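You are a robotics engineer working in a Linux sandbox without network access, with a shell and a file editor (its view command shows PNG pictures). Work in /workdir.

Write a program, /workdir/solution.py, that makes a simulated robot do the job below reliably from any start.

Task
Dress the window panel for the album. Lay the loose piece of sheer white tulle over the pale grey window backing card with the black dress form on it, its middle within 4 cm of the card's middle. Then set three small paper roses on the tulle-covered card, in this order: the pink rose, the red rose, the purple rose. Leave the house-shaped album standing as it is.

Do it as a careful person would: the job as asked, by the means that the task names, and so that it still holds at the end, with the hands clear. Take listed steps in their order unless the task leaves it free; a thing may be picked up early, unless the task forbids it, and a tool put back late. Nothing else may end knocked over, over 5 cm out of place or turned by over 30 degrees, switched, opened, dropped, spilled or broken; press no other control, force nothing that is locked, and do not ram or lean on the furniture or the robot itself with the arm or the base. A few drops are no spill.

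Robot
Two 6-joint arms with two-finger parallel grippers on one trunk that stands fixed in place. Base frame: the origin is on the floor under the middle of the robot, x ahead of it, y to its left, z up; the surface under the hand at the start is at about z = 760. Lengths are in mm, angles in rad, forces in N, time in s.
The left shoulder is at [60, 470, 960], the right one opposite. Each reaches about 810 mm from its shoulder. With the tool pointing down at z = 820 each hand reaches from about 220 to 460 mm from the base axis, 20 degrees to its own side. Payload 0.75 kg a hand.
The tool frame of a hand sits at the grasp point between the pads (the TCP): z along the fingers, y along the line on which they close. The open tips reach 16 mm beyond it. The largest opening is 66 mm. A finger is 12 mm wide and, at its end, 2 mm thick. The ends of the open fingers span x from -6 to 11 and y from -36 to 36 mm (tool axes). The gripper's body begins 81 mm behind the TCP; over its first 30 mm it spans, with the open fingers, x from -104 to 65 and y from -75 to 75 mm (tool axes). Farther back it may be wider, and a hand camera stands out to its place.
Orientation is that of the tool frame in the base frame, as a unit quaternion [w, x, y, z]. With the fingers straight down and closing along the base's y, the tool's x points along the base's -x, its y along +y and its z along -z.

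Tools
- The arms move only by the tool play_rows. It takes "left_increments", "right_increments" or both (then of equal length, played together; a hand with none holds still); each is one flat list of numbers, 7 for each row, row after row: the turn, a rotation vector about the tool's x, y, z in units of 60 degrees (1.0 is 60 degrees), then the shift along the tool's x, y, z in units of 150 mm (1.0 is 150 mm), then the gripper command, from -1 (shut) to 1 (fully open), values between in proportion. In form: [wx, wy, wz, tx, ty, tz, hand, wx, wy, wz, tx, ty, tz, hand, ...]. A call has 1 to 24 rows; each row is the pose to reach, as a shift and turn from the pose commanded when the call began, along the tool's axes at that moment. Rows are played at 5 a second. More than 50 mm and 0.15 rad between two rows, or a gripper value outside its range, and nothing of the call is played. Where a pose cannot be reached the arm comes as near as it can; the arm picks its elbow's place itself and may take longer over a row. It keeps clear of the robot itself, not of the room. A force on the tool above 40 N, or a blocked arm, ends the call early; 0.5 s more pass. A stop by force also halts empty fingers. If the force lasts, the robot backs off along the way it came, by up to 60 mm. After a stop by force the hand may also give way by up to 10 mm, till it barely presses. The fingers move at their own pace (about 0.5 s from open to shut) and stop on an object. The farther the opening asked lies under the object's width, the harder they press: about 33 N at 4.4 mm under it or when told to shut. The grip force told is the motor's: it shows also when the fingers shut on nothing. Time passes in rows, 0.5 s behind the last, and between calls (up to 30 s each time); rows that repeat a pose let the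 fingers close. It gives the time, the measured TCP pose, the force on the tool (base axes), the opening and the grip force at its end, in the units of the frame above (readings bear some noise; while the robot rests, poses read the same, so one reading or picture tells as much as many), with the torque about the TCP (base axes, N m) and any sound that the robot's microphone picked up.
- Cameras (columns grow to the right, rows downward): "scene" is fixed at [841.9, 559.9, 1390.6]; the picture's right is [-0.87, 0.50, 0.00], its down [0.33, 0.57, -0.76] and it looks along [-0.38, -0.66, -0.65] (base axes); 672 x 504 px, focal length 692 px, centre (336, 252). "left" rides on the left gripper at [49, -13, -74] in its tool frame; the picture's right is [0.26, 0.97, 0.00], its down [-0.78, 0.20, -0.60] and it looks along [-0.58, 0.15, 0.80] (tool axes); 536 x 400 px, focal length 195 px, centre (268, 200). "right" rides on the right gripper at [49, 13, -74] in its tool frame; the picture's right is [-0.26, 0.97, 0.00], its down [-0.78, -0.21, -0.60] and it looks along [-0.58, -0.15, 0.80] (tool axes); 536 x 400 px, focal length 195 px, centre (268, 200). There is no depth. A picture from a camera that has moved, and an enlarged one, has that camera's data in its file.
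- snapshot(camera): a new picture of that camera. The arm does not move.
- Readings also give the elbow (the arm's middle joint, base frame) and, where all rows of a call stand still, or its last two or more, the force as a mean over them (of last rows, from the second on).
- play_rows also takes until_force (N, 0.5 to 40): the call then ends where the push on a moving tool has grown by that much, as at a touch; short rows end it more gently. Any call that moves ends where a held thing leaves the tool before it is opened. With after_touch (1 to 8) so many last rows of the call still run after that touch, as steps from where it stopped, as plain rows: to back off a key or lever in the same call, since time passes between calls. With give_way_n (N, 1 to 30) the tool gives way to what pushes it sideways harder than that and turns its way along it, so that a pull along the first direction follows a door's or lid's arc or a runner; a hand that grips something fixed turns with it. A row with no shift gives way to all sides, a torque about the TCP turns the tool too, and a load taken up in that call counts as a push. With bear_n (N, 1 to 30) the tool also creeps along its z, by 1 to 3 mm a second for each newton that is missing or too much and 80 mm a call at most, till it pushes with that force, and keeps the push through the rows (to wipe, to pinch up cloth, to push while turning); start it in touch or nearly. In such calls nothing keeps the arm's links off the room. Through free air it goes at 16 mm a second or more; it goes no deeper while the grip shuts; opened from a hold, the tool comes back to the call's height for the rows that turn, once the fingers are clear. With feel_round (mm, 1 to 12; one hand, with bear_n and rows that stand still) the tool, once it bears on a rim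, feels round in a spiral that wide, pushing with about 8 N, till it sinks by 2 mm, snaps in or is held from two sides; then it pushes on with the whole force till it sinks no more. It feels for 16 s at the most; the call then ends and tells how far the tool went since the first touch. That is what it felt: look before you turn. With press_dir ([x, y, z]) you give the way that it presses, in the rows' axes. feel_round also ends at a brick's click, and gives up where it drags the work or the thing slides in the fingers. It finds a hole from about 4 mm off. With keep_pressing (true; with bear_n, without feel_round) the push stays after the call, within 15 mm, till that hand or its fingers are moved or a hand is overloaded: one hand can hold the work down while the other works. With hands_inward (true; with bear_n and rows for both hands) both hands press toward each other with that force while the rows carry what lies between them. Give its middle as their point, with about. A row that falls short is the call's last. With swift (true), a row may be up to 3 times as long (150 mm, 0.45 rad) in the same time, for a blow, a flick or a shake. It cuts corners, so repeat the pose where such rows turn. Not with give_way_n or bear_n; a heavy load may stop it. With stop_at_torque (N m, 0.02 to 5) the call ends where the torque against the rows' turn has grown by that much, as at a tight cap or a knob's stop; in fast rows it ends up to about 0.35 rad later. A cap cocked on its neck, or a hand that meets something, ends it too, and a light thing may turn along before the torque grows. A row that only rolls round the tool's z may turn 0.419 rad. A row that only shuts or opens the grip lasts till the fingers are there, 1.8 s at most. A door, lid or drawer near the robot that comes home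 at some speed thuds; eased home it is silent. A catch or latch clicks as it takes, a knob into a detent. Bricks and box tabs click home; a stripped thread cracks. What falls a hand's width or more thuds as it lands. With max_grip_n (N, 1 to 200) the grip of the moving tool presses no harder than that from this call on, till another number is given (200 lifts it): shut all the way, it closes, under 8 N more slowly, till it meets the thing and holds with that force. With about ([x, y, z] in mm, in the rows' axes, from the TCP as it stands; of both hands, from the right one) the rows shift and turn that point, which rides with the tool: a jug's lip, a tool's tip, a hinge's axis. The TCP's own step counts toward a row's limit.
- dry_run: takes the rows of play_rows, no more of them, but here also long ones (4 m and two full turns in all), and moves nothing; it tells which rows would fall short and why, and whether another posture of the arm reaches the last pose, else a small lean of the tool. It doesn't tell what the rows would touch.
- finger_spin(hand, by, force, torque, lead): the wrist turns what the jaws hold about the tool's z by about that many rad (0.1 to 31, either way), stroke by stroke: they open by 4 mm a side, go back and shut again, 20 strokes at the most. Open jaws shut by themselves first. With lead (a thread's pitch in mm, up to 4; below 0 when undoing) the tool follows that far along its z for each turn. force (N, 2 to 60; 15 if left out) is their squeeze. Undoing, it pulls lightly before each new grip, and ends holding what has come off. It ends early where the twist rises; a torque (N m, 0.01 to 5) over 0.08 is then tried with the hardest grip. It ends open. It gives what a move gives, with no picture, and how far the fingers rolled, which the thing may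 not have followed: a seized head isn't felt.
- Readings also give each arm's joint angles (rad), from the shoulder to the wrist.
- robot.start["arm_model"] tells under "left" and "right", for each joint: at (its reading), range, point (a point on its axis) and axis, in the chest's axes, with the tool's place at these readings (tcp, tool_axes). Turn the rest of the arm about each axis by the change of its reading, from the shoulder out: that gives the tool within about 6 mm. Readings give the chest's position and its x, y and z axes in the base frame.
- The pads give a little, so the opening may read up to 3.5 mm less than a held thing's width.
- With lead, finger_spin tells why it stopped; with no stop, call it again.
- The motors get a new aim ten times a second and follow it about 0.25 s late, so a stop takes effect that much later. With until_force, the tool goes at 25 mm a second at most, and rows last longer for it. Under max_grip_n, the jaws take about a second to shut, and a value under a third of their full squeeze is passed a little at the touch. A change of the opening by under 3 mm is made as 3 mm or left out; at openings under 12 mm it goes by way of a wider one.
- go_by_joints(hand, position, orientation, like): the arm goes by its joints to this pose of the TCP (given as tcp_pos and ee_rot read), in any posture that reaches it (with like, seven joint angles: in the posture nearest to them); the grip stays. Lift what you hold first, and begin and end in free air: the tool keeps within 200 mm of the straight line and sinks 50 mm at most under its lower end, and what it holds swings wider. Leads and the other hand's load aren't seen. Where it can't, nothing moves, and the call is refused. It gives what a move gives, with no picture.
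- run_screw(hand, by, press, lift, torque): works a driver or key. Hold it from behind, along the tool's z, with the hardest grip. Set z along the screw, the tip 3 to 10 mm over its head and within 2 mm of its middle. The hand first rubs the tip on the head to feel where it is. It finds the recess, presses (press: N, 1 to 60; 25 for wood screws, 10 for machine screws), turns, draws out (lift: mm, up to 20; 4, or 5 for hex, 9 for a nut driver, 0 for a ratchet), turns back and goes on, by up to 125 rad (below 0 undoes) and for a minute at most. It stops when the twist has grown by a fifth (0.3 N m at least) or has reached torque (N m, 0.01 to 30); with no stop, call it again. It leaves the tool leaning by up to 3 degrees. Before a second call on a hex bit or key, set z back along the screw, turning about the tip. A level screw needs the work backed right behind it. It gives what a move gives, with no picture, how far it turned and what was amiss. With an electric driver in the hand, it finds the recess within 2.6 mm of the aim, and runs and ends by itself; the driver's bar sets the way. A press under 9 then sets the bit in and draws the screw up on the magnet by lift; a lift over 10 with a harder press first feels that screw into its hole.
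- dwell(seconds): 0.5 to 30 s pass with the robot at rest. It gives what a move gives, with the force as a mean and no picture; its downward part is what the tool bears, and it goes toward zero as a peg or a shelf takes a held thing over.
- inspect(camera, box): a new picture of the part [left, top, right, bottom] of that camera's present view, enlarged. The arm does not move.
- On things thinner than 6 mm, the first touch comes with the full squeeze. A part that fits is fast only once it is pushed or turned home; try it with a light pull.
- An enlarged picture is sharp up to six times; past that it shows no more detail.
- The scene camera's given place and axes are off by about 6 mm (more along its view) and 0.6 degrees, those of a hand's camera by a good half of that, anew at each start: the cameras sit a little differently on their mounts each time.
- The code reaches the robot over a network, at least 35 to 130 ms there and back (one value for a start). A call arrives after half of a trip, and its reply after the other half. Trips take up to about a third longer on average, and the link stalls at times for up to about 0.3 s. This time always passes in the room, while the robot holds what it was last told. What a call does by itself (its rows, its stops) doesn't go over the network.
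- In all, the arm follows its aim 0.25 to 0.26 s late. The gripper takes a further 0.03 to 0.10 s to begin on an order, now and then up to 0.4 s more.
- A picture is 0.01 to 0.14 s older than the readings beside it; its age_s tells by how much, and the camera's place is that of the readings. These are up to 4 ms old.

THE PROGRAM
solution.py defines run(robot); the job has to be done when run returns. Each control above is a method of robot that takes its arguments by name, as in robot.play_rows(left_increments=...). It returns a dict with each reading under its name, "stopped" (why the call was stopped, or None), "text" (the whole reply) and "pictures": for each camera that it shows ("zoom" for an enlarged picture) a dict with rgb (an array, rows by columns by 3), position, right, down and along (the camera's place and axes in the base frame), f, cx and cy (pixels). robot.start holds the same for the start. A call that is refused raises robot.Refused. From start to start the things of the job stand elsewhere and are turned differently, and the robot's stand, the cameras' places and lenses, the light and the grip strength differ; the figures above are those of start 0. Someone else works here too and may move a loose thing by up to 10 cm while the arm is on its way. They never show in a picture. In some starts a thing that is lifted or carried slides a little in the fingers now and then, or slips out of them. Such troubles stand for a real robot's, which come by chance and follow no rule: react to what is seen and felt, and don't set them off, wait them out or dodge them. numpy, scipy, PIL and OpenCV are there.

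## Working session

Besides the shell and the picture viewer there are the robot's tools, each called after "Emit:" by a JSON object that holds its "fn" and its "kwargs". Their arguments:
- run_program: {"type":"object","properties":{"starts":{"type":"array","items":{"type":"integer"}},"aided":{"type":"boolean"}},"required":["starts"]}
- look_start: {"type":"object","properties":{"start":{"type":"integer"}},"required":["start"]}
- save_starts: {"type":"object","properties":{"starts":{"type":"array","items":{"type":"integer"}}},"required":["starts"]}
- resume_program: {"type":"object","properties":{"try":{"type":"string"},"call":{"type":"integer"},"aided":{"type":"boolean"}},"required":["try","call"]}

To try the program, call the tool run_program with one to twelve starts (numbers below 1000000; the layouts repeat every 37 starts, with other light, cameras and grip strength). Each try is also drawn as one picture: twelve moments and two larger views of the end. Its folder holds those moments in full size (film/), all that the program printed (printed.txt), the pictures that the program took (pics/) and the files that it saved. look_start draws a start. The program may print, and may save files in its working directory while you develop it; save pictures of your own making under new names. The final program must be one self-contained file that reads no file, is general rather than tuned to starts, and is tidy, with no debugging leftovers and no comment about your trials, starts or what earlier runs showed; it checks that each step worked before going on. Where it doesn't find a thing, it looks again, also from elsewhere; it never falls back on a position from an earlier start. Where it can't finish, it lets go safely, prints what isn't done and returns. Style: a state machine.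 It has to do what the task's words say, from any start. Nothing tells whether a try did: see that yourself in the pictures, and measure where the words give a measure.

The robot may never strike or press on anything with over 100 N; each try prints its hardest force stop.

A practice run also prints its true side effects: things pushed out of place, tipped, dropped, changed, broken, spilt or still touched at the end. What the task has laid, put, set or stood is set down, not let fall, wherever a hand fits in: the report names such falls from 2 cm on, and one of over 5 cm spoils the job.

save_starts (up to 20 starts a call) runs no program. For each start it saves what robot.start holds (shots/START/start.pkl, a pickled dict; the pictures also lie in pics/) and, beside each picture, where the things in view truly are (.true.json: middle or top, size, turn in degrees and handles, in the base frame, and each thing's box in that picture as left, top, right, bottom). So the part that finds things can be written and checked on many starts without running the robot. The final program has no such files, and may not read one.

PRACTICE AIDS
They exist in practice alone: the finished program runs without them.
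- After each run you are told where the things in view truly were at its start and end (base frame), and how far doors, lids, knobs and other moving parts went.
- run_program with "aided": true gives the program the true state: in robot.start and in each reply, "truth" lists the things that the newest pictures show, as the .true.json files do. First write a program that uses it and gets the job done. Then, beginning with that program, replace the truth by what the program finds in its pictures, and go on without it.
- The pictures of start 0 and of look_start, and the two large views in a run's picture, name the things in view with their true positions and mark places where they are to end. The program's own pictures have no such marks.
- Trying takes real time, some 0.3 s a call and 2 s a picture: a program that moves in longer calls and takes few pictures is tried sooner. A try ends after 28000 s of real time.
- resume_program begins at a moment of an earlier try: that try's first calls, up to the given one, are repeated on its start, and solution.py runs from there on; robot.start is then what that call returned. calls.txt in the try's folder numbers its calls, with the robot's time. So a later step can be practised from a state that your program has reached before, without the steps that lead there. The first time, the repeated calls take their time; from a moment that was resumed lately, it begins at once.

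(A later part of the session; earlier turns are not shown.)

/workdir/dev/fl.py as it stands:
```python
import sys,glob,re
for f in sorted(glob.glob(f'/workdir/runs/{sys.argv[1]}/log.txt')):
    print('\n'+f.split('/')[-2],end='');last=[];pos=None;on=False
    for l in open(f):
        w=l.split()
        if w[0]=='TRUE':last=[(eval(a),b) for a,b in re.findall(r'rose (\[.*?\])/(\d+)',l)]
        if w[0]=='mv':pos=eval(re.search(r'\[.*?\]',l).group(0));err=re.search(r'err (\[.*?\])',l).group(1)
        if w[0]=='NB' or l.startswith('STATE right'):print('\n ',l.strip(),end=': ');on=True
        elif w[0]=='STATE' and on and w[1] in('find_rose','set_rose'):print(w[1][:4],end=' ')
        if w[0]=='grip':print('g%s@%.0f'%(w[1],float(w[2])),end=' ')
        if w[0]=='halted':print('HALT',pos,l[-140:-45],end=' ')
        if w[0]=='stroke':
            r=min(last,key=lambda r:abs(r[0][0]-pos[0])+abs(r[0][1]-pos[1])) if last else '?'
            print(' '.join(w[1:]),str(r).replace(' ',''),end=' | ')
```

Emit:
{"fn": "run_program", "kwargs": {"starts": [4,102], "aided": true}}

```text
start 4: the program ran to its end; ended at 674 s after 426 calls; force stops 0; side effects: rose was dropped, not set down; rose was dropped, not set down; picture: runs/032_start4/film.png
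truly, at the start (base frame, mm): tulle piece middle [304.0, 17.0, 763.0], its own corners [[258.0, 71.0, 760.0], [266.0, -36.0, 760.0], [348.0, -36.0, 760.0], [340.0, 71.0, 760.0]], 100% lying open; window backing top [467.0, 22.0, 763.0], turned -92.0 degrees; paper rose middle [388.0, 286.0, 764.0], turned 136.0 degrees; paper rose middle [573.0, 373.0, 764.0], turned -46.0 degrees; paper rose middle [296.0, 250.0, 764.0], turned -98.0 degrees; mini album middle [630.0, -195.0, 866.0], turned 53.0 degrees; craft mat top [527.0, -68.0, 761.0], turned -90.0 degrees; window backing middle [467.0, 22.0, 762.0], turned -90.0 degrees; large tulle bow knot middle [623.0, -251.0, 954.0], turned to -0.2 degrees (shut 0.0, open 188.0); dotted album page middle [628.0, -195.0, 850.0], turned to 2.7 degrees (shut 0.0, open 255.0); large tulle bow middle [627.0, -260.0, 956.0], its own corners [[669.0, -219.0, 946.0], [621.0, -271.0, 978.0], [613.0, -285.0, 923.0], [590.0, -298.0, 932.0]], 32% lying open; flowered album page middle [640.0, -207.0, 850.0], turned to 9.6 degrees (shut 0.0, open 255.0); striped album page middle [642.0, -214.0, 847.0], turned to 8.4 degrees (shut 0.0, open 255.0); small tulle bow knot middle [688.0, -192.0, 954.0], turned to -0.1 degrees (shut 0.0, open 188.0); small tulle bow middle [690.0, -195.0, 969.0], its own corners [[681.0, -218.0, 995.0], [693.0, -201.0, 999.0], [710.0, -184.0, 994.0], [673.0, -225.0, 987.0]], 24% lying open; album cover middle [666.0, -233.0, 860.0], turned to 24.8 degrees (shut 0.0, open 255.0)
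truly, at the end (base frame, mm): tulle piece middle [476.0, 25.0, 766.0], its own corners [[433.0, 82.0, 764.0], [440.0, -26.0, 763.0], [510.0, -31.0, 768.0], [516.0, 74.0, 763.0]], 100% lying open; window backing top [467.0, 22.0, 763.0], turned -92.0 degrees; paper rose middle [460.0, 48.0, 768.0], turned 25.0 degrees; paper rose middle [461.0, 14.0, 768.0], turned -95.0 degrees; paper rose middle [454.0, -11.0, 767.0], turned -16.0 degrees; mini album middle [630.0, -195.0, 866.0], turned 53.0 degrees; large tulle bow middle [627.0, -260.0, 956.0], its own corners [[669.0, -219.0, 946.0], [621.0, -271.0, 978.0], [613.0, -285.0, 923.0], [590.0, -298.0, 932.0]], 32% lying open; large tulle bow knot middle [623.0, -251.0, 954.0], turned to -0.2 degrees (shut 0.0, open 188.0); window frame middle [554.0, 605.0, 761.0], turned -93.0 degrees
truly, parts that move: large tulle bow knot turns from 0 (shut) to 188 (open) degrees: -0.2 at the start, -0.2 to -0.2 on the way, -0.2 at the end; dotted album page turns from 0 (shut) to 255 (open) degrees: 2.7 at the start, 2.7 to 2.7 on the way, 2.7 at the end; flowered album page turns from 0 (shut) to 255 (open) degrees: 9.6 at the start, 9.6 to 9.6 on the way, 9.6 at the end; striped album page turns from 0 (shut) to 255 (open) degrees: 8.4 at the start, 8.4 to 8.4 on the way, 8.4 at the end; small tulle bow knot turns from 0 (shut) to 188 (open) degrees: -0.1 at the start, -0.1 to -0.1 on the way, -0.1 at the end; album cover turns from 0 (shut) to 255 (open) degrees: 24.8 at the start, 24.8 to 24.8 on the way, 24.8 at the end; desk lamp head turns from 0 (shut) to 50 (open) degrees: 0 at the start, 0 to 0 on the way, 0 at the end; punch lever turns from 0 (shut) to 32 (open) degrees: -0 at the start, -0 to -0 on the way, -0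 at the end

start 102: the program ran to its end; ended at 626 s after 396 calls; force stops 0; side effects: rose tipped; rose was dropped, not set down; picture: runs/032_start102/film.png
truly, at the start (base frame, mm): tulle piece middle [304.0, 17.0, 763.0], its own corners [[258.0, 71.0, 760.0], [266.0, -36.0, 760.0], [348.0, -36.0, 760.0], [340.0, 71.0, 760.0]], 100% lying open; window backing top [467.0, 22.0, 763.0], turned -92.0 degrees; paper rose middle [360.0, 183.0, 764.0], turned -160.0 degrees; paper rose middle [522.0, 205.0, 764.0], turned -178.0 degrees; paper rose middle [376.0, 327.0, 764.0], turned -131.0 degrees; mini album middle [527.0, -234.0, 866.0], turned 122.0 degrees; album twine middle [484.0, -138.0, 861.0]; small tulle bow middle [548.0, -178.0, 969.0], its own corners [[566.0, -195.0, 995.0], [555.0, -178.0, 999.0], [546.0, -155.0, 994.0], [570.0, -205.0, 987.0]], 24% lying open; small tulle bow knot middle [544.0, -179.0, 954.0], turned to -0.1 degrees (shut 0.0, open 188.0); window backing middle [467.0, 22.0, 762.0], turned -90.0 degrees; dotted album page middle [526.0, -236.0, 850.0], turned to 2.8 degrees (shut 0.0, open 255.0); flowered album page middle [542.0, -229.0, 850.0], turned to 9.6 degrees (shut 0.0, open 255.0); striped album page middle [548.0, -230.0, 847.0], turned to 8.5 degrees (shut 0.0, open 255.0); large tulle bow knot middle [576.0, -260.0, 954.0], turned to -0.2 degrees (shut 0.0, open 188.0); album cover middle [576.0, -214.0, 860.0], turned to 24.8 degrees (shut 0.0, open 255.0); craft mat top [527.0, -68.0, 761.0], turned -90.0 degrees
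truly, at the end (base frame, mm): tulle piece middle [480.0, 23.0, 767.0], its own corners [[439.0, 81.0, 764.0], [443.0, -27.0, 763.0], [512.0, -34.0, 768.0], [521.0, 71.0, 762.0]], 95% lying open; window backing top [467.0, 21.0, 763.0], turned -92.0 degrees; paper rose middle [464.0, 49.0, 768.0], turned 9.0 degrees; paper rose middle [526.0, 224.0, 764.0], turned 150.0 degrees; paper rose middle [376.0, 327.0, 764.0], turned -131.0 degrees; mini album middle [527.0, -234.0, 866.0], turned 122.0 degrees; large tulle bow middle [586.0, -260.0, 956.0], its own corners [[564.0, -206.0, 946.0], [595.0, -270.0, 978.0], [605.0, -282.0, 923.0], [609.0, -308.0, 932.0]], 31% lying open; dotted album page middle [526.0, -236.0, 850.0], turned to 2.5 degrees (shut 0.0, open 255.0); small tulle bow middle [548.0, -178.0, 969.0], its own corners [[567.0, -195.0, 995.0], [555.0, -178.0, 999.0], [546.0, -155.0, 994.0], [571.0, -205.0, 987.0]], 24% lying open; small tulle bow knot middle [544.0, -179.0, 954.0], turned to -0.1 degrees (shut 0.0, open 188.0); flowered album page middle [542.0, -229.0, 850.0], turned to 9.6 degrees (shut 0.0, open 255.0); striped album page middle [548.0, -230.0, 847.0], turned to 8.2 degrees (shut 0.0, open 255.0); album cover middle [576.0, -214.0, 860.0], turned to 24.9 degrees (shut 0.0, open 255.0); album twine middle [484.0, -139.0, 861.0]
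truly, parts that move: small tulle bow knot turns from 0 (shut) to 188 (open) degrees: -0.1 at the start, -0.1 to -0.1 on the way, -0.1 at the end; dotted album page turns from 0 (shut) to 255 (open) degrees: 2.8 at the start, 2.5 to 2.8 on the way, 2.5 at the end; flowered album page turns from 0 (shut) to 255 (open) degrees: 9.6 at the start, 9.6 to 9.6 on the way, 9.6 at the end; striped album page turns from 0 (shut) to 255 (open) degrees: 8.5 at the start, 8.2 to 8.5 on the way, 8.2 at the end; large tulle bow knot turns from 0 (shut) to 188 (open) degrees: -0.2 at the start, -0.2 to -0.2 on the way, -0.2 at the end; album cover turns from 0 (shut) to 255 (open) degrees: 24.8 at the start, 24.8 to 24.9 on the way, 24.9 at the end; pink photo flap turns from 0 (shut) to 165 (open) degrees: -0 at the start, -0 to -0 on the way, -0 at the end; striped photo flap turns from 0 (shut) to 165 (open) degrees: 0 at the start, 0 to 0 on the way, 0 at the end
Not done: set the red rose, set the purple rose (the red rose can't be turned upright).
```

```bash
cd /workdir; python dev/fl.py '032*'
```

```text
032_start102
  NB flip: g19.1@761  ([398,200,764],'0') | find 
  NB flip: g19.5@761  ([370,165,765],'0') | find 
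  NB flip: g19.1@761  ([363,155,765],'180') | 
  STATE right_rose: g18.7@760 HALT [368.1, 153.4, 759.5] .0, 1.0, 0.0], [0.0, 0.0, 1.0]]', 'stopped in row 4 (left hand): the held thing left the tool;  0.0 45.0 772.15 ([358,148,765],'173') |  ([358,148,765],'173') | find 
  STATE right_rose: HALT [361.1, 149.6, 761.0] .0, 1.0, 0.0], [0.0, 0.0, 1.0]]', 'stopped in row 1 (left hand): the held thing left the tool;  g0.0@762 0.0 45.0 772.63 ([351,138,765],'176') |  ([351,138,765],'176') | find 
  STATE right_rose: g17.9@761 HALT [354.2, 139.8, 759.5] .0, 1.0, 0.0], [0.0, 0.0, 1.0]]', 'stopped in row 3 (left hand): the held thing left the tool;  0.0 45.0 771.64 ([346,134,764],'180') |  ([346,134,764],'180') | find 
  STATE right_rose: g17.9@762 17.6 45.0 771.23 ([344,130,779],'90') |  ([335,122,764],'0') | find g19.5@760 set_ 
  NB flip: HALT [543.6, 199.7, 850.0] halted ['chest position: [-0.1, -0.0, 960.0]', 'chest axes: [[1.0, 0. g0.0@792  ([522,205,764],'0') | find 
  NB flip: HALT [543.5, 199.7, 850.0] halted ['chest position: [-0.1, -0.0, 960.0]', 'chest axes: [[1.0, 0. g0.0@790  ([522,205,764],'0') | find 
  NB flip: g18.7@760  ([526,224,764],'180') | 
  STATE right_rose: 
032_start4
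  NB flip: g19.4@761 HALT [380.3, 291.0, 761.7] halted ['heard: thud', 'stopped in row 4 (left hand): the held thing left the tool;   ([347,268,764],'0') | find 
  NB flip: g19.0@761  ([359,274,764],'180') | 
  STATE right_rose: g17.9@760 HALT [345.9, 269.1, 761.4] .0, 1.0, 0.0], [0.0, 0.0, 1.0]]', 'stopped in row 6 (left hand): the held thing left the tool;  0.0 60.0 771.84 ([369,286,764],'180') |  ([369,286,764],'180') | find 
  STATE right_rose: g16.7@760 16.7 60.0 771.61 ([366,284,784],'90') |  ([359,273,764],'0') | find g18.6@760 set_ 
  NB flip: g19.4@760  ([567,331,764],'0') | find 
  NB flip: g19.0@760 HALT [557.1, 337.3, 758.5] halted ['heard: thud', 'stopped in row 11 (left hand): the held thing left the tool;   ([550,330,764],'0') | find 
  NB flip: g19.4@761  ([553,346,764],'180') | 
  STATE right_rose: g18.2@759 18.2 90.0 771.21 ([550,342,780],'90') |  ([549,329,764],'0') | find g19.4@759 set_ 
  NB flip: HALT [299.1, 239.5, 850.0] halted ['chest position: [0.1, -0.0, 960.0]', 'chest axes: [[1.0, 0. g0.0@789  ([296,250,764],'0') | find 
  NB flip: HALT [299.4, 239.3, 850.0] halted ['chest position: [0.1, -0.0, 960.0]', 'chest axes: [[1.0, 0. g0.0@786  ([296,250,764],'0') | find 
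  NB flip: HALT [299.6, 239.5, 850.0] halted ['chest position: [0.1, -0.0, 960.0]', 'chest axes: [[1.0, 0. g0.0@786  ([296,250,764],'0') | find g19.4@761 set_ 
```

```bash
cd /workdir; wc -l src/*.py; cat dev/build.sh; cat src/a_head.py src/j_job.py
```

```text
  133 src/a_head.py
   74 src/b_card.py
   86 src/c_match.py
  105 src/d_rose.py
   72 src/e_tulle.py
   45 src/f_kin.py
  148 src/g_arm.py
  156 src/h_eyes.py
  107 src/i_plan.py
  507 src/j_job.py
 1433 total
cd /workdir; cat src/*.py dev/devlog.py "$@" > solution.py; python -m py_compile solution.py
"""Dress the window panel: lay the tulle over the card, then set the pink, red and purple roses on it."""
from collections import Counter, namedtuple
from copy import copy
from itertools import combinations

import cv2
import numpy as np
from scipy.spatial import cKDTree
from scipy.spatial.transform import Rotation

TABLE_Z = 760.0
CARD_Z = TABLE_Z + 3.0
CARD_SIZE = np.array([92.0, 116.0])
TULLE_SIZE = np.array([82.0, 108.0])
ROSE_WIDTH = 20.5
ROSE_HEIGHT = 8.0
ROSE_Z = 5.5
ROSE_ORDER = ("pink", "red", "purple")
FULL_OPENING = 66.0


# ---------------------------------------------------------------- geometry

def turn(vector):
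    return Rotation.from_rotvec(vector).as_matrix()


def turn_vector(matrix):
    return Rotation.from_matrix(matrix).as_rotvec()


def plane_turn(angle):
    return np.array([[np.cos(angle), -np.sin(angle)], [np.sin(angle), np.cos(angle)]])


def wrap(angle):
    return (angle + np.pi) % (2 * np.pi) - np.pi


def norm(vectors):
    return np.linalg.norm(vectors, axis=-1)


def toward(angle):
    return np.array([np.cos(angle), np.sin(angle)])


def bearing(origin, target):
    return np.arctan2(target[1] - origin[1], target[0] - origin[0])


def at_height(xy, z):
    xy = np.asarray(xy, float)[..., :2]
    return np.concatenate([xy, np.full(xy.shape[:-1] + (1,), float(z))], axis=-1)


def tool_axes(heading, lean):
    """Fingers pointing down and leaning toward the heading, with a level closing line."""
    return turn([0, 0, heading]) @ turn([0, -lean, 0]) @ np.diag([-1.0, 1.0, -1.0])


def blur(image, sigma):
    return cv2.GaussianBlur(np.float32(image), (0, 0), sigma)


def masked_blur(image, mask, sigma):
    weight = np.float32(mask)
    total = np.maximum(blur(weight, sigma), 1e-4)
    if image.ndim == 3:
        weight, total = weight[..., None], total[..., None]
    return blur(image * weight, sigma) / total


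def disc(radius):
    size = 2 * int(round(radius)) + 1
    return cv2.getStructuringElement(cv2.MORPH_ELLIPSE, (size, size))


def grow(mask, radius):
    return cv2.dilate(np.uint8(mask), disc(radius)) > 0


class Grid:
    """A square raster on the table: rows run along the base's x, columns along its y."""

    def __init__(self, centre, half, step):
        self.step = step
        self.size = 2 * int(round(half / step)) + 1
        self.origin = np.asarray(centre, float)[:2] - step * (self.size // 2)
        self.xy = self.place(np.moveaxis(np.indices((self.size, self.size)), 0, -1))

    def place(self, cell):
        return self.origin + self.step * np.asarray(cell, float)

    def cell(self, xy):
        return (np.asarray(xy, float)[..., :2] - self.origin) / self.step


class View:
    """A picture with its camera. `hidden` marks the pixels that show the robot itself."""

    def __init__(self, picture):
        self.rgb = np.ascontiguousarray(picture["rgb"])
        self.position = np.array(picture["position"], float)
        axes = np.array([picture["right"], picture["down"], picture["along"]], float).T
        self.axes = Rotation.from_matrix(axes).as_matrix()
        self.focal = float(picture["f"])
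        self.centre = np.array([picture["cx"], picture["cy"]], float) - 0.5
        self.hidden = np.zeros(self.rgb.shape[:2], bool)

    def project(self, points, pose=None):
        position, axes = pose or (self.position, self.axes)
        local = (np.asarray(points, float) - position) @ axes
        return self.centre + self.focal * local[..., :2] / np.maximum(local[..., 2:], 1e-2)

    def rays(self, pixels, axes=None):
        local = at_height((np.asarray(pixels, float) - self.centre) / self.focal, 1.0)
        return local @ (self.axes if axes is None else axes).T

    def ground(self, pixels, z, pose=None):
        position, axes = pose or (self.position, self.axes)
        rays = self.rays(pixels, axes)
        return position + rays * (z - position[2]) / np.minimum(rays[..., 2:], -1e-3)

    def from_above(self, grid, z):
        """The picture redrawn on the grid: colours, where they are valid, and mm per pixel."""
        pixels = np.float32(np.clip(self.project(at_height(grid.xy, z)), -1e4, 1e4))
        along_x, along_y = (np.gradient(pixels, axis=axis) / grid.step for axis in (0, 1))
        area = np.abs(along_x[..., 0] * along_y[..., 1] - along_x[..., 1] * along_y[..., 0])
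        coarseness = np.maximum(norm(along_x), norm(along_y)) / np.maximum(area, 1e-6)
        colours = cv2.remap(blur(self.rgb, 0.6), pixels, None, cv2.INTER_LINEAR)
        valid = cv2.remap(np.uint8(~self.hidden) * 255, pixels, None, cv2.INTER_LINEAR) == 255
        return colours, valid, coarseness


# ---------------------------------------------------------------- the job

TABLE_MIDDLE = np.array([450.0, 0.0])
LONGEST_REACH = 750.0
ROSE_RANGE = 520.0
LOOK_Z = TABLE_Z + 150
WORK_LEAN = np.radians(27)
PINCHES = [((12, -22), 32.0), ((10, -22), 34.0), ((16, 0), 34.0), ((12, -22), 38.0)]
PINCH_PRESS = 7.0
TULLE_RELEASE = 30.0
TULLE_MATCH = 0.45
TULLE_HELD = 1.1
TULLE_TOLERANCE = 26.0
ROSE_OPENING = 38.0
ROSE_GRIP = 8.0
ROSE_PITCH = 29.0
RIGHTING = [(1.0, -42), (12.0, 48)]
MOST_VISITS = 16
STEPS = ["lay the tulle"] + ["set the %s rose" % colour for colour in ROSE_ORDER]


class Unfinished(Exception):
    """The job can't go on."""


class Job:
    """The state machine. Each state is a method that returns the next state, or None when all is done."""

    def __init__(self, robot):
        self.robot = robot
        self.arms = [Arm(robot, side) for side in ("left", "right")]
        self.arm = self.eyes = self.planner = None
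        self.lookouts = []
        self.panorama = []
        self.card = self.approach = self.overlook = self.bare = None
        self.tulle = self.transfer = self.crease = None
        self.not_tulle = []
        self.empty_pinches = 0
        self.tulle_is_laid = False
        self.roses = {}
        self.homes = {}
        self.colour = None
        self.going_home = False
        self.steps_done = 0
        self.visits = Counter()

    def run(self):
        state = self.clear_the_view
        try:
            while state is not None:
                self.visits[state, self.steps_done] += 1
                note("STATE", state.__name__)
                if self.visits[state, self.steps_done] > MOST_VISITS:
                    raise Unfinished("the step '%s' keeps failing" % state.__name__.replace("_", " "))
                state = state()
        except (Unfinished, self.robot.Refused) as reason:
            print("Not done: %s (%s)." % (", ".join(STEPS[self.steps_done:]), reason))
        finally:
            self.withdraw()

    def withdraw(self):
        """Set down whatever is still held, and take the hand away."""
        if self.arm is None:
            return
        if self.arm.asked_opening == 0:
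            self.arm.lower(self.arm.stance.at(CARD_Z + 5), CARD_Z)
            self.arm.grip(ROSE_OPENING)
        self.planner.travel(Stance(self.arm.linkage.shoulder[:2] + [270, 0], CLEAR_Z, 0.0, 0.0))

    # ---- looking

    def look_at(self, spot, height=LOOK_Z, heading=None, lean=0.0):
        """A hand picture of the spot, as a list that is empty where the hand can't get there."""
        stance = self.planner.viewpoint(spot, height, self.arm.outward(spot) if heading is None else heading, lean)
        return self.look_from(stance) if stance else []

    def look_from(self, stance):
        if not self.planner.travel(stance):
            return []
        if self.arm.asked_opening < FULL_OPENING:
            self.arm.grip(FULL_OPENING)
        return [self.eyes.hand()]

    def zoom_at(self, spot, radius):
        return [self.eyes.zoom(spot, radius)] if self.eyes.scene_is_tied else []

    def pan(self, spot):
        """Hand pictures from high above, turning from left to right."""
        shoulder, outward = self.arm.linkage.shoulder[:2], self.arm.outward(spot)
        place = shoulder + np.clip(norm(spot - shoulder) - 150, 340, 440) * toward(outward)
        return [view for swing in np.radians([75, 45, 15, -15, -45, -75])
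                for view in self.look_from(Stance(place, CLEAR_Z, outward + swing, np.radians(20)))]

    def view_card(self):
        """Pictures of the card, always from the same stance so that they can be compared. Notes where it lies."""
        stance, spot = self.overlook
        views = self.look_from(stance) or self.look_from(stance)
        if not views:
            raise Unfinished("the hand can't get to look at the card")
        views += self.zoom_at(spot, 150)
        self.card = self.card_in(views)
        return Glance(views, self.card)

    def card_in(self, views):
        """The card as these views show it, or as last seen where things hide its dress form."""
        angles = self.card.angle + np.radians(np.arange(-60, 61, 10))
        seen = [find_card(view, self.card.middle, 120, angles) for view in views]
        note("  card", seen, self.card)
        return next((card for card in seen if card.score > CARD_MATCH and np.cos(card.angle - self.card.angle) > 0), self.card)

    def surface_at(self, place):
        return CARD_Z + 1 if depth_inside(place, self.card, CARD_SIZE) > -5 else TABLE_Z

    # ---- getting ready

    def clear_the_view(self):
        for arm in self.arms:
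            rest(arm)
        scene = View(self.robot.snapshot(camera="scene")["pictures"]["scene"])
        card = find_card(scene, TABLE_MIDDLE, 600)
        self.card = card if card.score > CARD_MATCH else None
        roses = colours_by_table([blossom for blossom in find_blossoms(scene, TABLE_MIDDLE, 620)
                                  if min(arm.distance(blossom.place) for arm in self.arms) < LONGEST_REACH])
        places = [rose.place for rose in roses.values()] + [self.card.middle if self.card else TABLE_MIDDLE]
        note("  first", card, places)
        for arm in sorted(self.arms, key=lambda arm: sum(arm.distance(place) for place in places)):
            self.lookouts += [(arm, places[-1]), (arm, arm.linkage.shoulder[:2] + [400, 0])]
        return self.look_around

    def look_around(self):
        if not self.lookouts:
            raise Unfinished("the card wasn't found")
        if self.arm is not None:
            rest(self.arm)
        self.arm, spot = self.lookouts.pop(0)
        self.eyes, self.planner = Eyes(self.robot, self.arm), Planner(self.arm)
        self.panorama = self.pan(spot)
        views = self.look_at(spot, CLEAR_Z)
        for view in views + self.panorama:
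            self.card = find_card(view, spot, 300)
            if self.card.score > CARD_MATCH and self.arm.distance(self.card.middle) < LONGEST_REACH:
                return self.calibrate
        return self.look_around

    def calibrate(self):
        high_views = self.panorama[2:4] + self.look_at(self.card.middle, CLEAR_Z)
        for view in self.panorama:
            self.eyes.tie_by_fingertips(view)
        for view in high_views + [self.eyes.zoom(self.card.middle, 190)]:
            self.card = self.eyes.tie_by_card(view, self.card)
        self.map_tall_things()
        for height, swing, lean in ((140, 0, 10), (110, 40, 15), (100, -40, 20), (85, 0, 35)):
            for view in self.look_at(self.card.middle, TABLE_Z + height, self.approach + np.radians(swing), np.radians(lean)):
                self.eyes.tie_by_fingertips(view)
                self.card = self.eyes.tie_by_card(view, self.card)
        agreeing = self.eyes.tie_by_texture(self.card.middle)
        note("cal", agreeing, len(self.eyes.card_sightings), len(self.eyes.tip_sightings), self.eyes.scene_is_tied, np.degrees(self.eyes.errors[:6]), self.eyes.errors[9:12])
        if agreeing < 50:
            return self.look_around
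        self.map_tall_things()
        stance = self.planner.viewpoint(self.card.middle, LOOK_Z, self.approach, 0.0)
        if stance is None:
            return self.look_around
        self.overlook = stance, self.card.middle
        self.bare = self.view_card()
        return self.search_tulle

    def map_tall_things(self):
        """Note what stands on the table, and the side from which the card is best reached."""
        views = [self.eyes.correct(view) for view in self.panorama]
        self.planner.avoid([raised_points(first, second) for first, second in zip(views, views[1:])])
        outward = self.arm.outward(self.card.middle)
        stances = [Stance(self.card.middle, CARD_Z, outward + swing, lean)
                   for swing in np.radians(np.arange(-120, 121, 10)) for lean in WORK_LEAN + np.radians([0, 10, 20])]
        self.approach = min(stances, key=lambda stance: self.planner.cost(stance) + 0.5 * (stance.heading - outward) ** 2
                            + 10 * (stance.lean - WORK_LEAN) ** 2).heading
        note("  tall", self.planner.tall_things.n, "approach", np.degrees(self.approach))

    # ---- the tulle

    def search_tulle(self):
        if self.tulle is not None:
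            self.panorama = self.pan(self.card.middle)
        views = self.panorama + [self.eyes.scene()]
        grid = Grid(self.card.middle, 380, 2.0)
        possible = (self.arm.distance(grid.xy) < LONGEST_REACH) & (grid.xy[..., 0] > STAND_CORNER[0])
        for place in self.not_tulle:
            possible &= norm(grid.xy - place) > 30
        self.tulle = fit_tulle(outline_evidence(views, grid, self.card), grid, lambda angle: 1.0 - possible)
        note("  tulle?", self.tulle)
        return self.locate_tulle

    def locate_tulle(self):
        expected = self.tulle.middle
        grid = Grid(expected, 190, 1.5)
        from_card = norm(expected - self.card.middle)
        evidence = 0.0
        if from_card < 135:
            evidence += change_evidence(self.bare, self.view_card(), grid)
        if from_card > 70:
            evidence += outline_evidence(self.look_at(expected) + self.zoom_at(expected, 150), grid, self.card)
        seen = refit_tulle(evidence, grid, self.tulle)
        note("  tulle", seen, "expected", expected, "off card", norm(seen.middle - self.card.middle))
        if seen.score < TULLE_MATCH:
            self.not_tulle.append(expected)
            return self.search_tulle
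        self.tulle = seen
        self.tulle_is_laid = norm(seen.middle - self.card.middle) < TULLE_TOLERANCE
        if not self.tulle_is_laid:
            return self.pinch_tulle
        return self.choose_step if self.roses else self.sort_roses

    def plan_tulle(self, grip_point):
        """The stances that pinch a lengthwise fold at this point of the tulle, and lay it square on the card."""
        twist = wrap(2 * (self.card.angle - self.tulle.angle)) / 2
        angle = self.card.angle - twist
        offset = plane_turn(angle) @ grip_point
< truncated lines 366-371 >
...-90, 91, 10))]
            pair = self.planner.best_pair(takes, lays, lambda take, lay: 30 * (take.lean - lay.lean) ** 2)
            if pair:
                plans.append((sum(map(self.planner.cost, pair)) + 4 * (pair[1].heading - heading - twist) ** 2, pair))
        if not plans:
            raise Unfinished("the tulle is out of reach")
        return min(plans, key=lambda plan: plan[0])[1]

    def pinch_tulle(self):
        grip_point, opening = PINCHES[self.empty_pinches % len(PINCHES)]
        take, lay = self.plan_tulle(grip_point)
        self.arm.grip(opening)
        if not self.planner.travel(take.at(TABLE_Z + 24)):
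            return self.locate_tulle
        if norm(self.tulle.middle - self.card.middle) > 130:
            grid = Grid(self.tulle.middle, 190, 2.0)
            evidence = outline_evidence([self.eyes.hand()] + self.zoom_at(self.tulle.middle, 150), grid, self.card)
            seen = refit_tulle(evidence, grid, self.tulle)
            note("  still", seen)
            if norm(seen.middle - self.tulle.middle) > 8:
                self.tulle = seen if seen.score > TULLE_MATCH else self.tulle
                return self.locate_tulle
        self.transfer = take, lay
        self.arm.lower(take.at(TABLE_Z - 8), self.surface_at(take.place), PINCH_PRESS)
        self.arm.grip(0)
        note("  pinch", self.arm.opening, self.arm.stance.height)
        if self.arm.move(take.at(CARRY_Z), pace=8) and self.arm.opening > TULLE_HELD:
            return self.lay_tulle
        self.empty_pinches += 1
        self.release_tulle(take)
        return self.locate_tulle

    def lay_tulle(self):
        take, lay = self.transfer
        carried = self.arm.move(lay.at(CARRY_Z), pace=12)
        card = self.card_in([self.eyes.hand()] + self.zoom_at(self.card.middle, 150))
        following = lay._replace(place=lay.place + card.middle - self.card.middle)
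        if carried and norm(following.place - lay.place) > 12 and self.planner.cost(following) < UNSAFE:
            self.card, self.transfer = card, (take, following)
            return self.lay_tulle
        self.release_tulle(lay if carried else self.arm.stance)
        hand = self.arm.stance
        twist = hand.heading - take.heading
        self.tulle = Sheet(hand.place + plane_turn(twist) @ (self.tulle.middle - take.place), self.tulle.angle + twist, 0.0)
        self.crease = self.card.angle
        return self.locate_tulle

    def release_tulle(self, stance):
        surface = self.surface_at(stance.place)
        self.arm.lower(stance.at(surface + 3), surface)
        self.arm.grip(TULLE_RELEASE)
        self.arm.move(stance.at(TABLE_Z + 60), pace=10)

    # ---- the roses

    @property
    def rose(self):
        return self.roses[self.colour]

    @property
    def other_roses(self):
        return [rose for colour, rose in self.roses.items() if colour != self.colour]

    def note_rose(self, colour, place):
        self.roses[colour] = self.roses[colour]._replace(place=place)

    def recognise(self, colour, blossoms, leeway):
        """The blossom that is this rose: the one on its known place, else the nearest one of its shade, else None."""
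        rose = self.roses[colour]
        blossoms = sorted(blossoms, key=lambda blossom: norm(blossom.place - rose.place))
        if blossoms and norm(blossoms[0].place - rose.place) < leeway:
            return blossoms[0]
        others = [other for other in self.roses.values() if other is not rose]
        for blossom in blossoms:
            unlike = abs(blossom.warmth - rose.warmth)
            if unlike < 0.6 and all(norm(blossom.place - other.place) > 12 and unlike < abs(blossom.warmth - other.warmth) + 0.1
                                    for other in others):
                return blossom
        return None

    def scan_for_roses(self, glimpses, likely):
        """Look at the glimpses, then all over the table from the likely place outward. Yield what each picture confirms."""
        raster = self.card.middle + np.array([(x, y) for x in (-180, 20, 220) for y in (-400, -200, 0, 200, 400)])
        settled = []
        for spot in [glimpse.place for glimpse in glimpses] + sorted(raster, key=lambda spot: norm(spot - likely)):
            if self.arm.distance(spot) > LONGEST_REACH or any(norm(spot - place) < 14 for place in settled):
                continue
            for swing in (0.0, 0.6):
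                views = self.look_at(spot, CLEAR_Z, self.arm.outward(spot) + swing, swing / 2)
                seen = [blossom for view in views for blossom in find_blossoms(view, spot, 220)]
                sure, unsure = [], []
                for blossom in seen:
                    (sure if any(confirms(blossom, glimpse) for glimpse in glimpses) else unsure).append(blossom)
                note("  rose?", spot, [b[:4] for b in sure[:4]], [b[:2] for b in unsure[:2]])
                yield sure
                glimpses = glimpses + seen
                settled += [blossom.place for blossom in sure if norm(blossom.place - spot) < 100]
                if not unsure or unsure[0].strength < CLEAR_BLOSSOM:
                    break
                spot = unsure[0].place

    def sort_roses(self):
        views = self.panorama + [self.eyes.scene()]
        glimpses = distinct(blossom for view in views for blossom in find_blossoms(view, self.card.middle, ROSE_RANGE))
        found = []
        blind_spot = self.panorama[0].position[:2]
        for blossoms in self.scan_for_roses(glimpses[:6], blind_spot):
            found = distinct(found + blossoms)
            self.roses = colours_by_rank([blossom for blossom in found if blossom.strength > CLEAR_BLOSSOM])
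            if self.roses:
                return self.choose_step
        self.roses = colours_by_rank(found) or colours_by_table(found)
        return self.choose_step

    def find_rose(self):
        glimpses = find_blossoms(self.eyes.scene(), self.card.middle, ROSE_RANGE)
        for blossoms in self.scan_for_roses([self.rose] + glimpses[:4], self.rose.place):
            seen = self.recognise(self.colour, blossoms, 12)
            if seen:
                self.note_rose(self.colour, seen.place)
                return self.choose_step
        return self.find_overturned_rose

    def find_overturned_rose(self):
        for height, reach in ((CLEAR_Z, 150), (TABLE_Z + 90, 20)):
            views = self.look_at(self.rose.place, height)
            place = find_calyx(views[0], self.rose.place, reach) if views else None
            if place is None:
                raise Unfinished("the %s rose is lost" % self.colour)
            self.note_rose(self.colour, place)
        return self.right_rose

    def right_rose(self):
        """A rose that fell on its face is turned onto its rim, from where it tips onto its base."""
        def dislike(stroke):
            body = place + np.outer([-120, 140], toward(stroke[0].heading))
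            over_panel = depth_inside(body, self.card, CARD_SIZE).max() > -40
            return self.planner.way_cost(*stroke) + self.crowding(stroke[0]) + 5 * over_panel

        place, surface = self.rose.place, self.surface_at(self.rose.place)
        take, put = min(([Stance(place - 5 * toward(heading), surface + height, heading, np.radians(lean)) for height, lean in RIGHTING]
                         for heading in np.radians(np.arange(0, 360, 15))), key=dislike)
        self.arm.grip(ROSE_OPENING)
        if dislike([take, put]) > UNSAFE or not self.planner.travel(take.at(CARRY_Z)):
            raise Unfinished("the %s rose can't be turned upright" % self.colour)
        if self.arm.lower(take, surface):
            self.close_on_rose()
            self.arm.move(take.at(CARRY_Z), put.at(CARRY_Z), pace=8)
            self.arm.lower(put, put.height)
            note("  stroke", self.arm.opening, np.degrees(take.heading), self.arm.stance.height, peek())
            self.arm.grip(ROSE_OPENING)
            note("  stroke", peek())
        return self.find_rose

    def on_panel(self, rose):
        return depth_inside(rose.place, self.card, CARD_SIZE) > 8 and depth_inside(rose.place, self.tulle, TULLE_SIZE) > 0

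    def by_panel(self, rose):
        return max(depth_inside(rose.place, self.card, CARD_SIZE), depth_inside(rose.place, self.tulle, TULLE_SIZE)) > -12

    def choose_step(self):
        """Go on with the first step that doesn't hold. Roses on the panel before their turn go back to where they lay."""
        holds = [self.tulle_is_laid] + [colour in self.roses and self.on_panel(self.roses[colour]) for colour in ROSE_ORDER]
        if all(holds):
            return None
        self.steps_done = holds.index(False)
        early = [colour for colour in ROSE_ORDER[self.steps_done:] if colour in self.homes and self.by_panel(self.roses[colour])]
        if not early and not self.tulle_is_laid:
            return self.locate_tulle
        self.going_home = bool(early)
        self.colour = early[-1] if early else ROSE_ORDER[self.steps_done - 1]
        if self.colour not in self.roses:
            raise Unfinished("the %s rose wasn't found" % self.colour)
        return self.pick_rose

    def rose_spot(self):
        """The roses stand in a row clear of the crease, which begins on the side away from the dress form."""
        across = toward(self.tulle.angle)
        across *= -1 if self.crease is not None and across @ toward(self.crease) < 0 else 1
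        along = plane_turn(np.pi / 2) @ across
        along *= 1 if along @ toward(self.card.angle + np.pi / 2) > 0 else -1
        middle = (2 * self.card.middle + self.tulle.middle) / 3
        spots = [middle + aside * across + step * ROSE_PITCH * along for aside in (-13, 11) for step in (1, 0, -0.2, -1, -1.2)]
        return max(spots, key=lambda spot: min([ROSE_WIDTH + 4] + [norm(spot - rose.place) for rose in self.other_roses]))

    def crowding(self, stance):
        """How badly the open fingers would come down on the other roses."""
        fingers = stance.place + np.outer([-1, 1], toward(stance.heading + np.pi / 2)) * (ROSE_OPENING / 2 + 2)
        return sum((max(0, 21 - norm(fingers - other.place).min()) / 3) ** 2 for other in self.other_roses)

    def plan_rose(self):
        def round_rose(place, height, heading, lean):
            return Stance(place + 7 * np.sin(lean) * toward(heading), height, heading, lean)

        leans = np.radians(np.arange(7, 48, 4))
        takes = [round_rose(self.rose.place, self.surface_at(self.rose.place) + 1, heading, lean)
                 for heading in np.radians(np.arange(0, 360, 15)) for lean in leans]
        spot = self.homes[self.colour] if self.going_home else self.rose_spot()
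        approach = self.arm.outward(spot) if self.going_home else self.approach
        puts = [round_rose(spot, self.surface_at(spot), approach + swing, lean)
                for swing in np.radians(np.arange(-30, 31, 10)) for lean in leans[2:]]
        pair = self.planner.best_pair(
            [(self.crowding(take), take) for take in takes],
            [(self.crowding(put) + 3 * (put.heading - approach) ** 2 + 20 * (put.lean - WORK_LEAN) ** 2, put) for put in puts],
            lambda take, put: 20 * (take.lean - put.lean) ** 2 + 0.1 * wrap(take.heading - put.heading) ** 2)
        if pair is None:
            raise Unfinished("the %s rose is out of reach" % self.colour)
        return pair

    def pick_rose(self):
        take, put = self.plan_rose()
        self.arm.grip(ROSE_OPENING)
        for height, tolerance in ((70, 20), (22, 5)):
            if not self.planner.travel(take.at(take.height + height)):
                return self.find_rose
            expected = self.rose.place
            seen = self.recognise(self.colour, find_blossoms(self.eyes.hand(), expected, 130, self.surface_at(expected)), 12)
            note("  rose", height, expected, seen and seen[:4])
            if not seen:
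                return self.find_rose
            self.note_rose(self.colour, seen.place)
            if norm(seen.place - expected) > tolerance:
                return self.pick_rose
            take = take._replace(place=take.place + seen.place - expected)
        self.transfer = take, put
        self.homes.setdefault(self.colour, self.rose.place)
        if self.arm.lower(take, take.height - 1):
            self.close_on_rose()
        if self.arm.move(take.at(CARRY_Z), pace=8) and self.holds_rose():
            return self.set_rose
        return self.pick_rose

    def close_on_rose(self):
        """Shut gently; where the fingertips rub on the table, ease them off it."""
        for _ in range(5):
            self.arm.grip(0, ROSE_GRIP)
            note("  grip", self.arm.opening, self.arm.stance.height)
            if self.arm.opening < ROSE_WIDTH + 1.5:
                return
            self.arm.ease(2.0)

    def holds_rose(self):
        return ROSE_WIDTH - 14 < self.arm.opening < ROSE_WIDTH + 3

    def set_rose(self):
        """The rose is let go just over the springy tulle, which can jump away if it is pressed."""
        take, put = self.transfer
        gap = (1 if self.going_home else 8) + 11 * abs(np.sin(put.lean - take.lean))
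        arrived = self.arm.move(put.at(CARRY_Z), pace=18) and self.holds_rose()
        if self.holds_rose():
            self.arm.lower((put if arrived else self.arm.stance).at(put.height + gap), put.height)
        note("  release", self.arm.opening, self.arm.stance.height, peek())
        self.note_rose(self.colour, self.arm.stance.place)
        self.arm.grip(ROSE_WIDTH + 9)
        self.arm.move(self.arm.stance.at(TABLE_Z + 55), pace=8)
        return self.check_panel if arrived or self.by_panel(self.rose) else self.find_rose

    def check_panel(self):
        """See where the tulle and the roses on it lie now."""
        glance = self.view_card()
        sightings = [find_blossoms(view, self.card.middle, 170, CARD_Z + 1) for view in glance.views]
        missing = []
        for colour in [colour for colour, rose in self.roses.items() if self.by_panel(rose)]:
            seen = next(filter(None, (self.recognise(colour, blossoms, 13) for blossoms in sightings)), None)
            note("  check", self.roses[colour].place, seen and seen[:4])
            if seen:
                self.note_rose(colour, seen.place)
            else:
                missing.append(colour)
        grid = Grid(self.card.middle, 190, 1.5)
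        evidence = change_evidence(self.bare, glance, grid) * clear_of(grid, self.roses.values(), ROSE_WIDTH)
        tulle = refit_tulle(evidence, grid, self.tulle)
        note("  tulle", tulle, "off card", norm(tulle.middle - self.card.middle))
        self.tulle = tulle if tulle.score > 0 else self.tulle
        self.tulle_is_laid = tulle.score > 0 and norm(tulle.middle - self.card.middle) < TULLE_TOLERANCE + 8
        if missing:
            self.colour = missing[0]
            return self.find_rose
        return self.choose_step


def run(robot):
    Job(robot).run()
```

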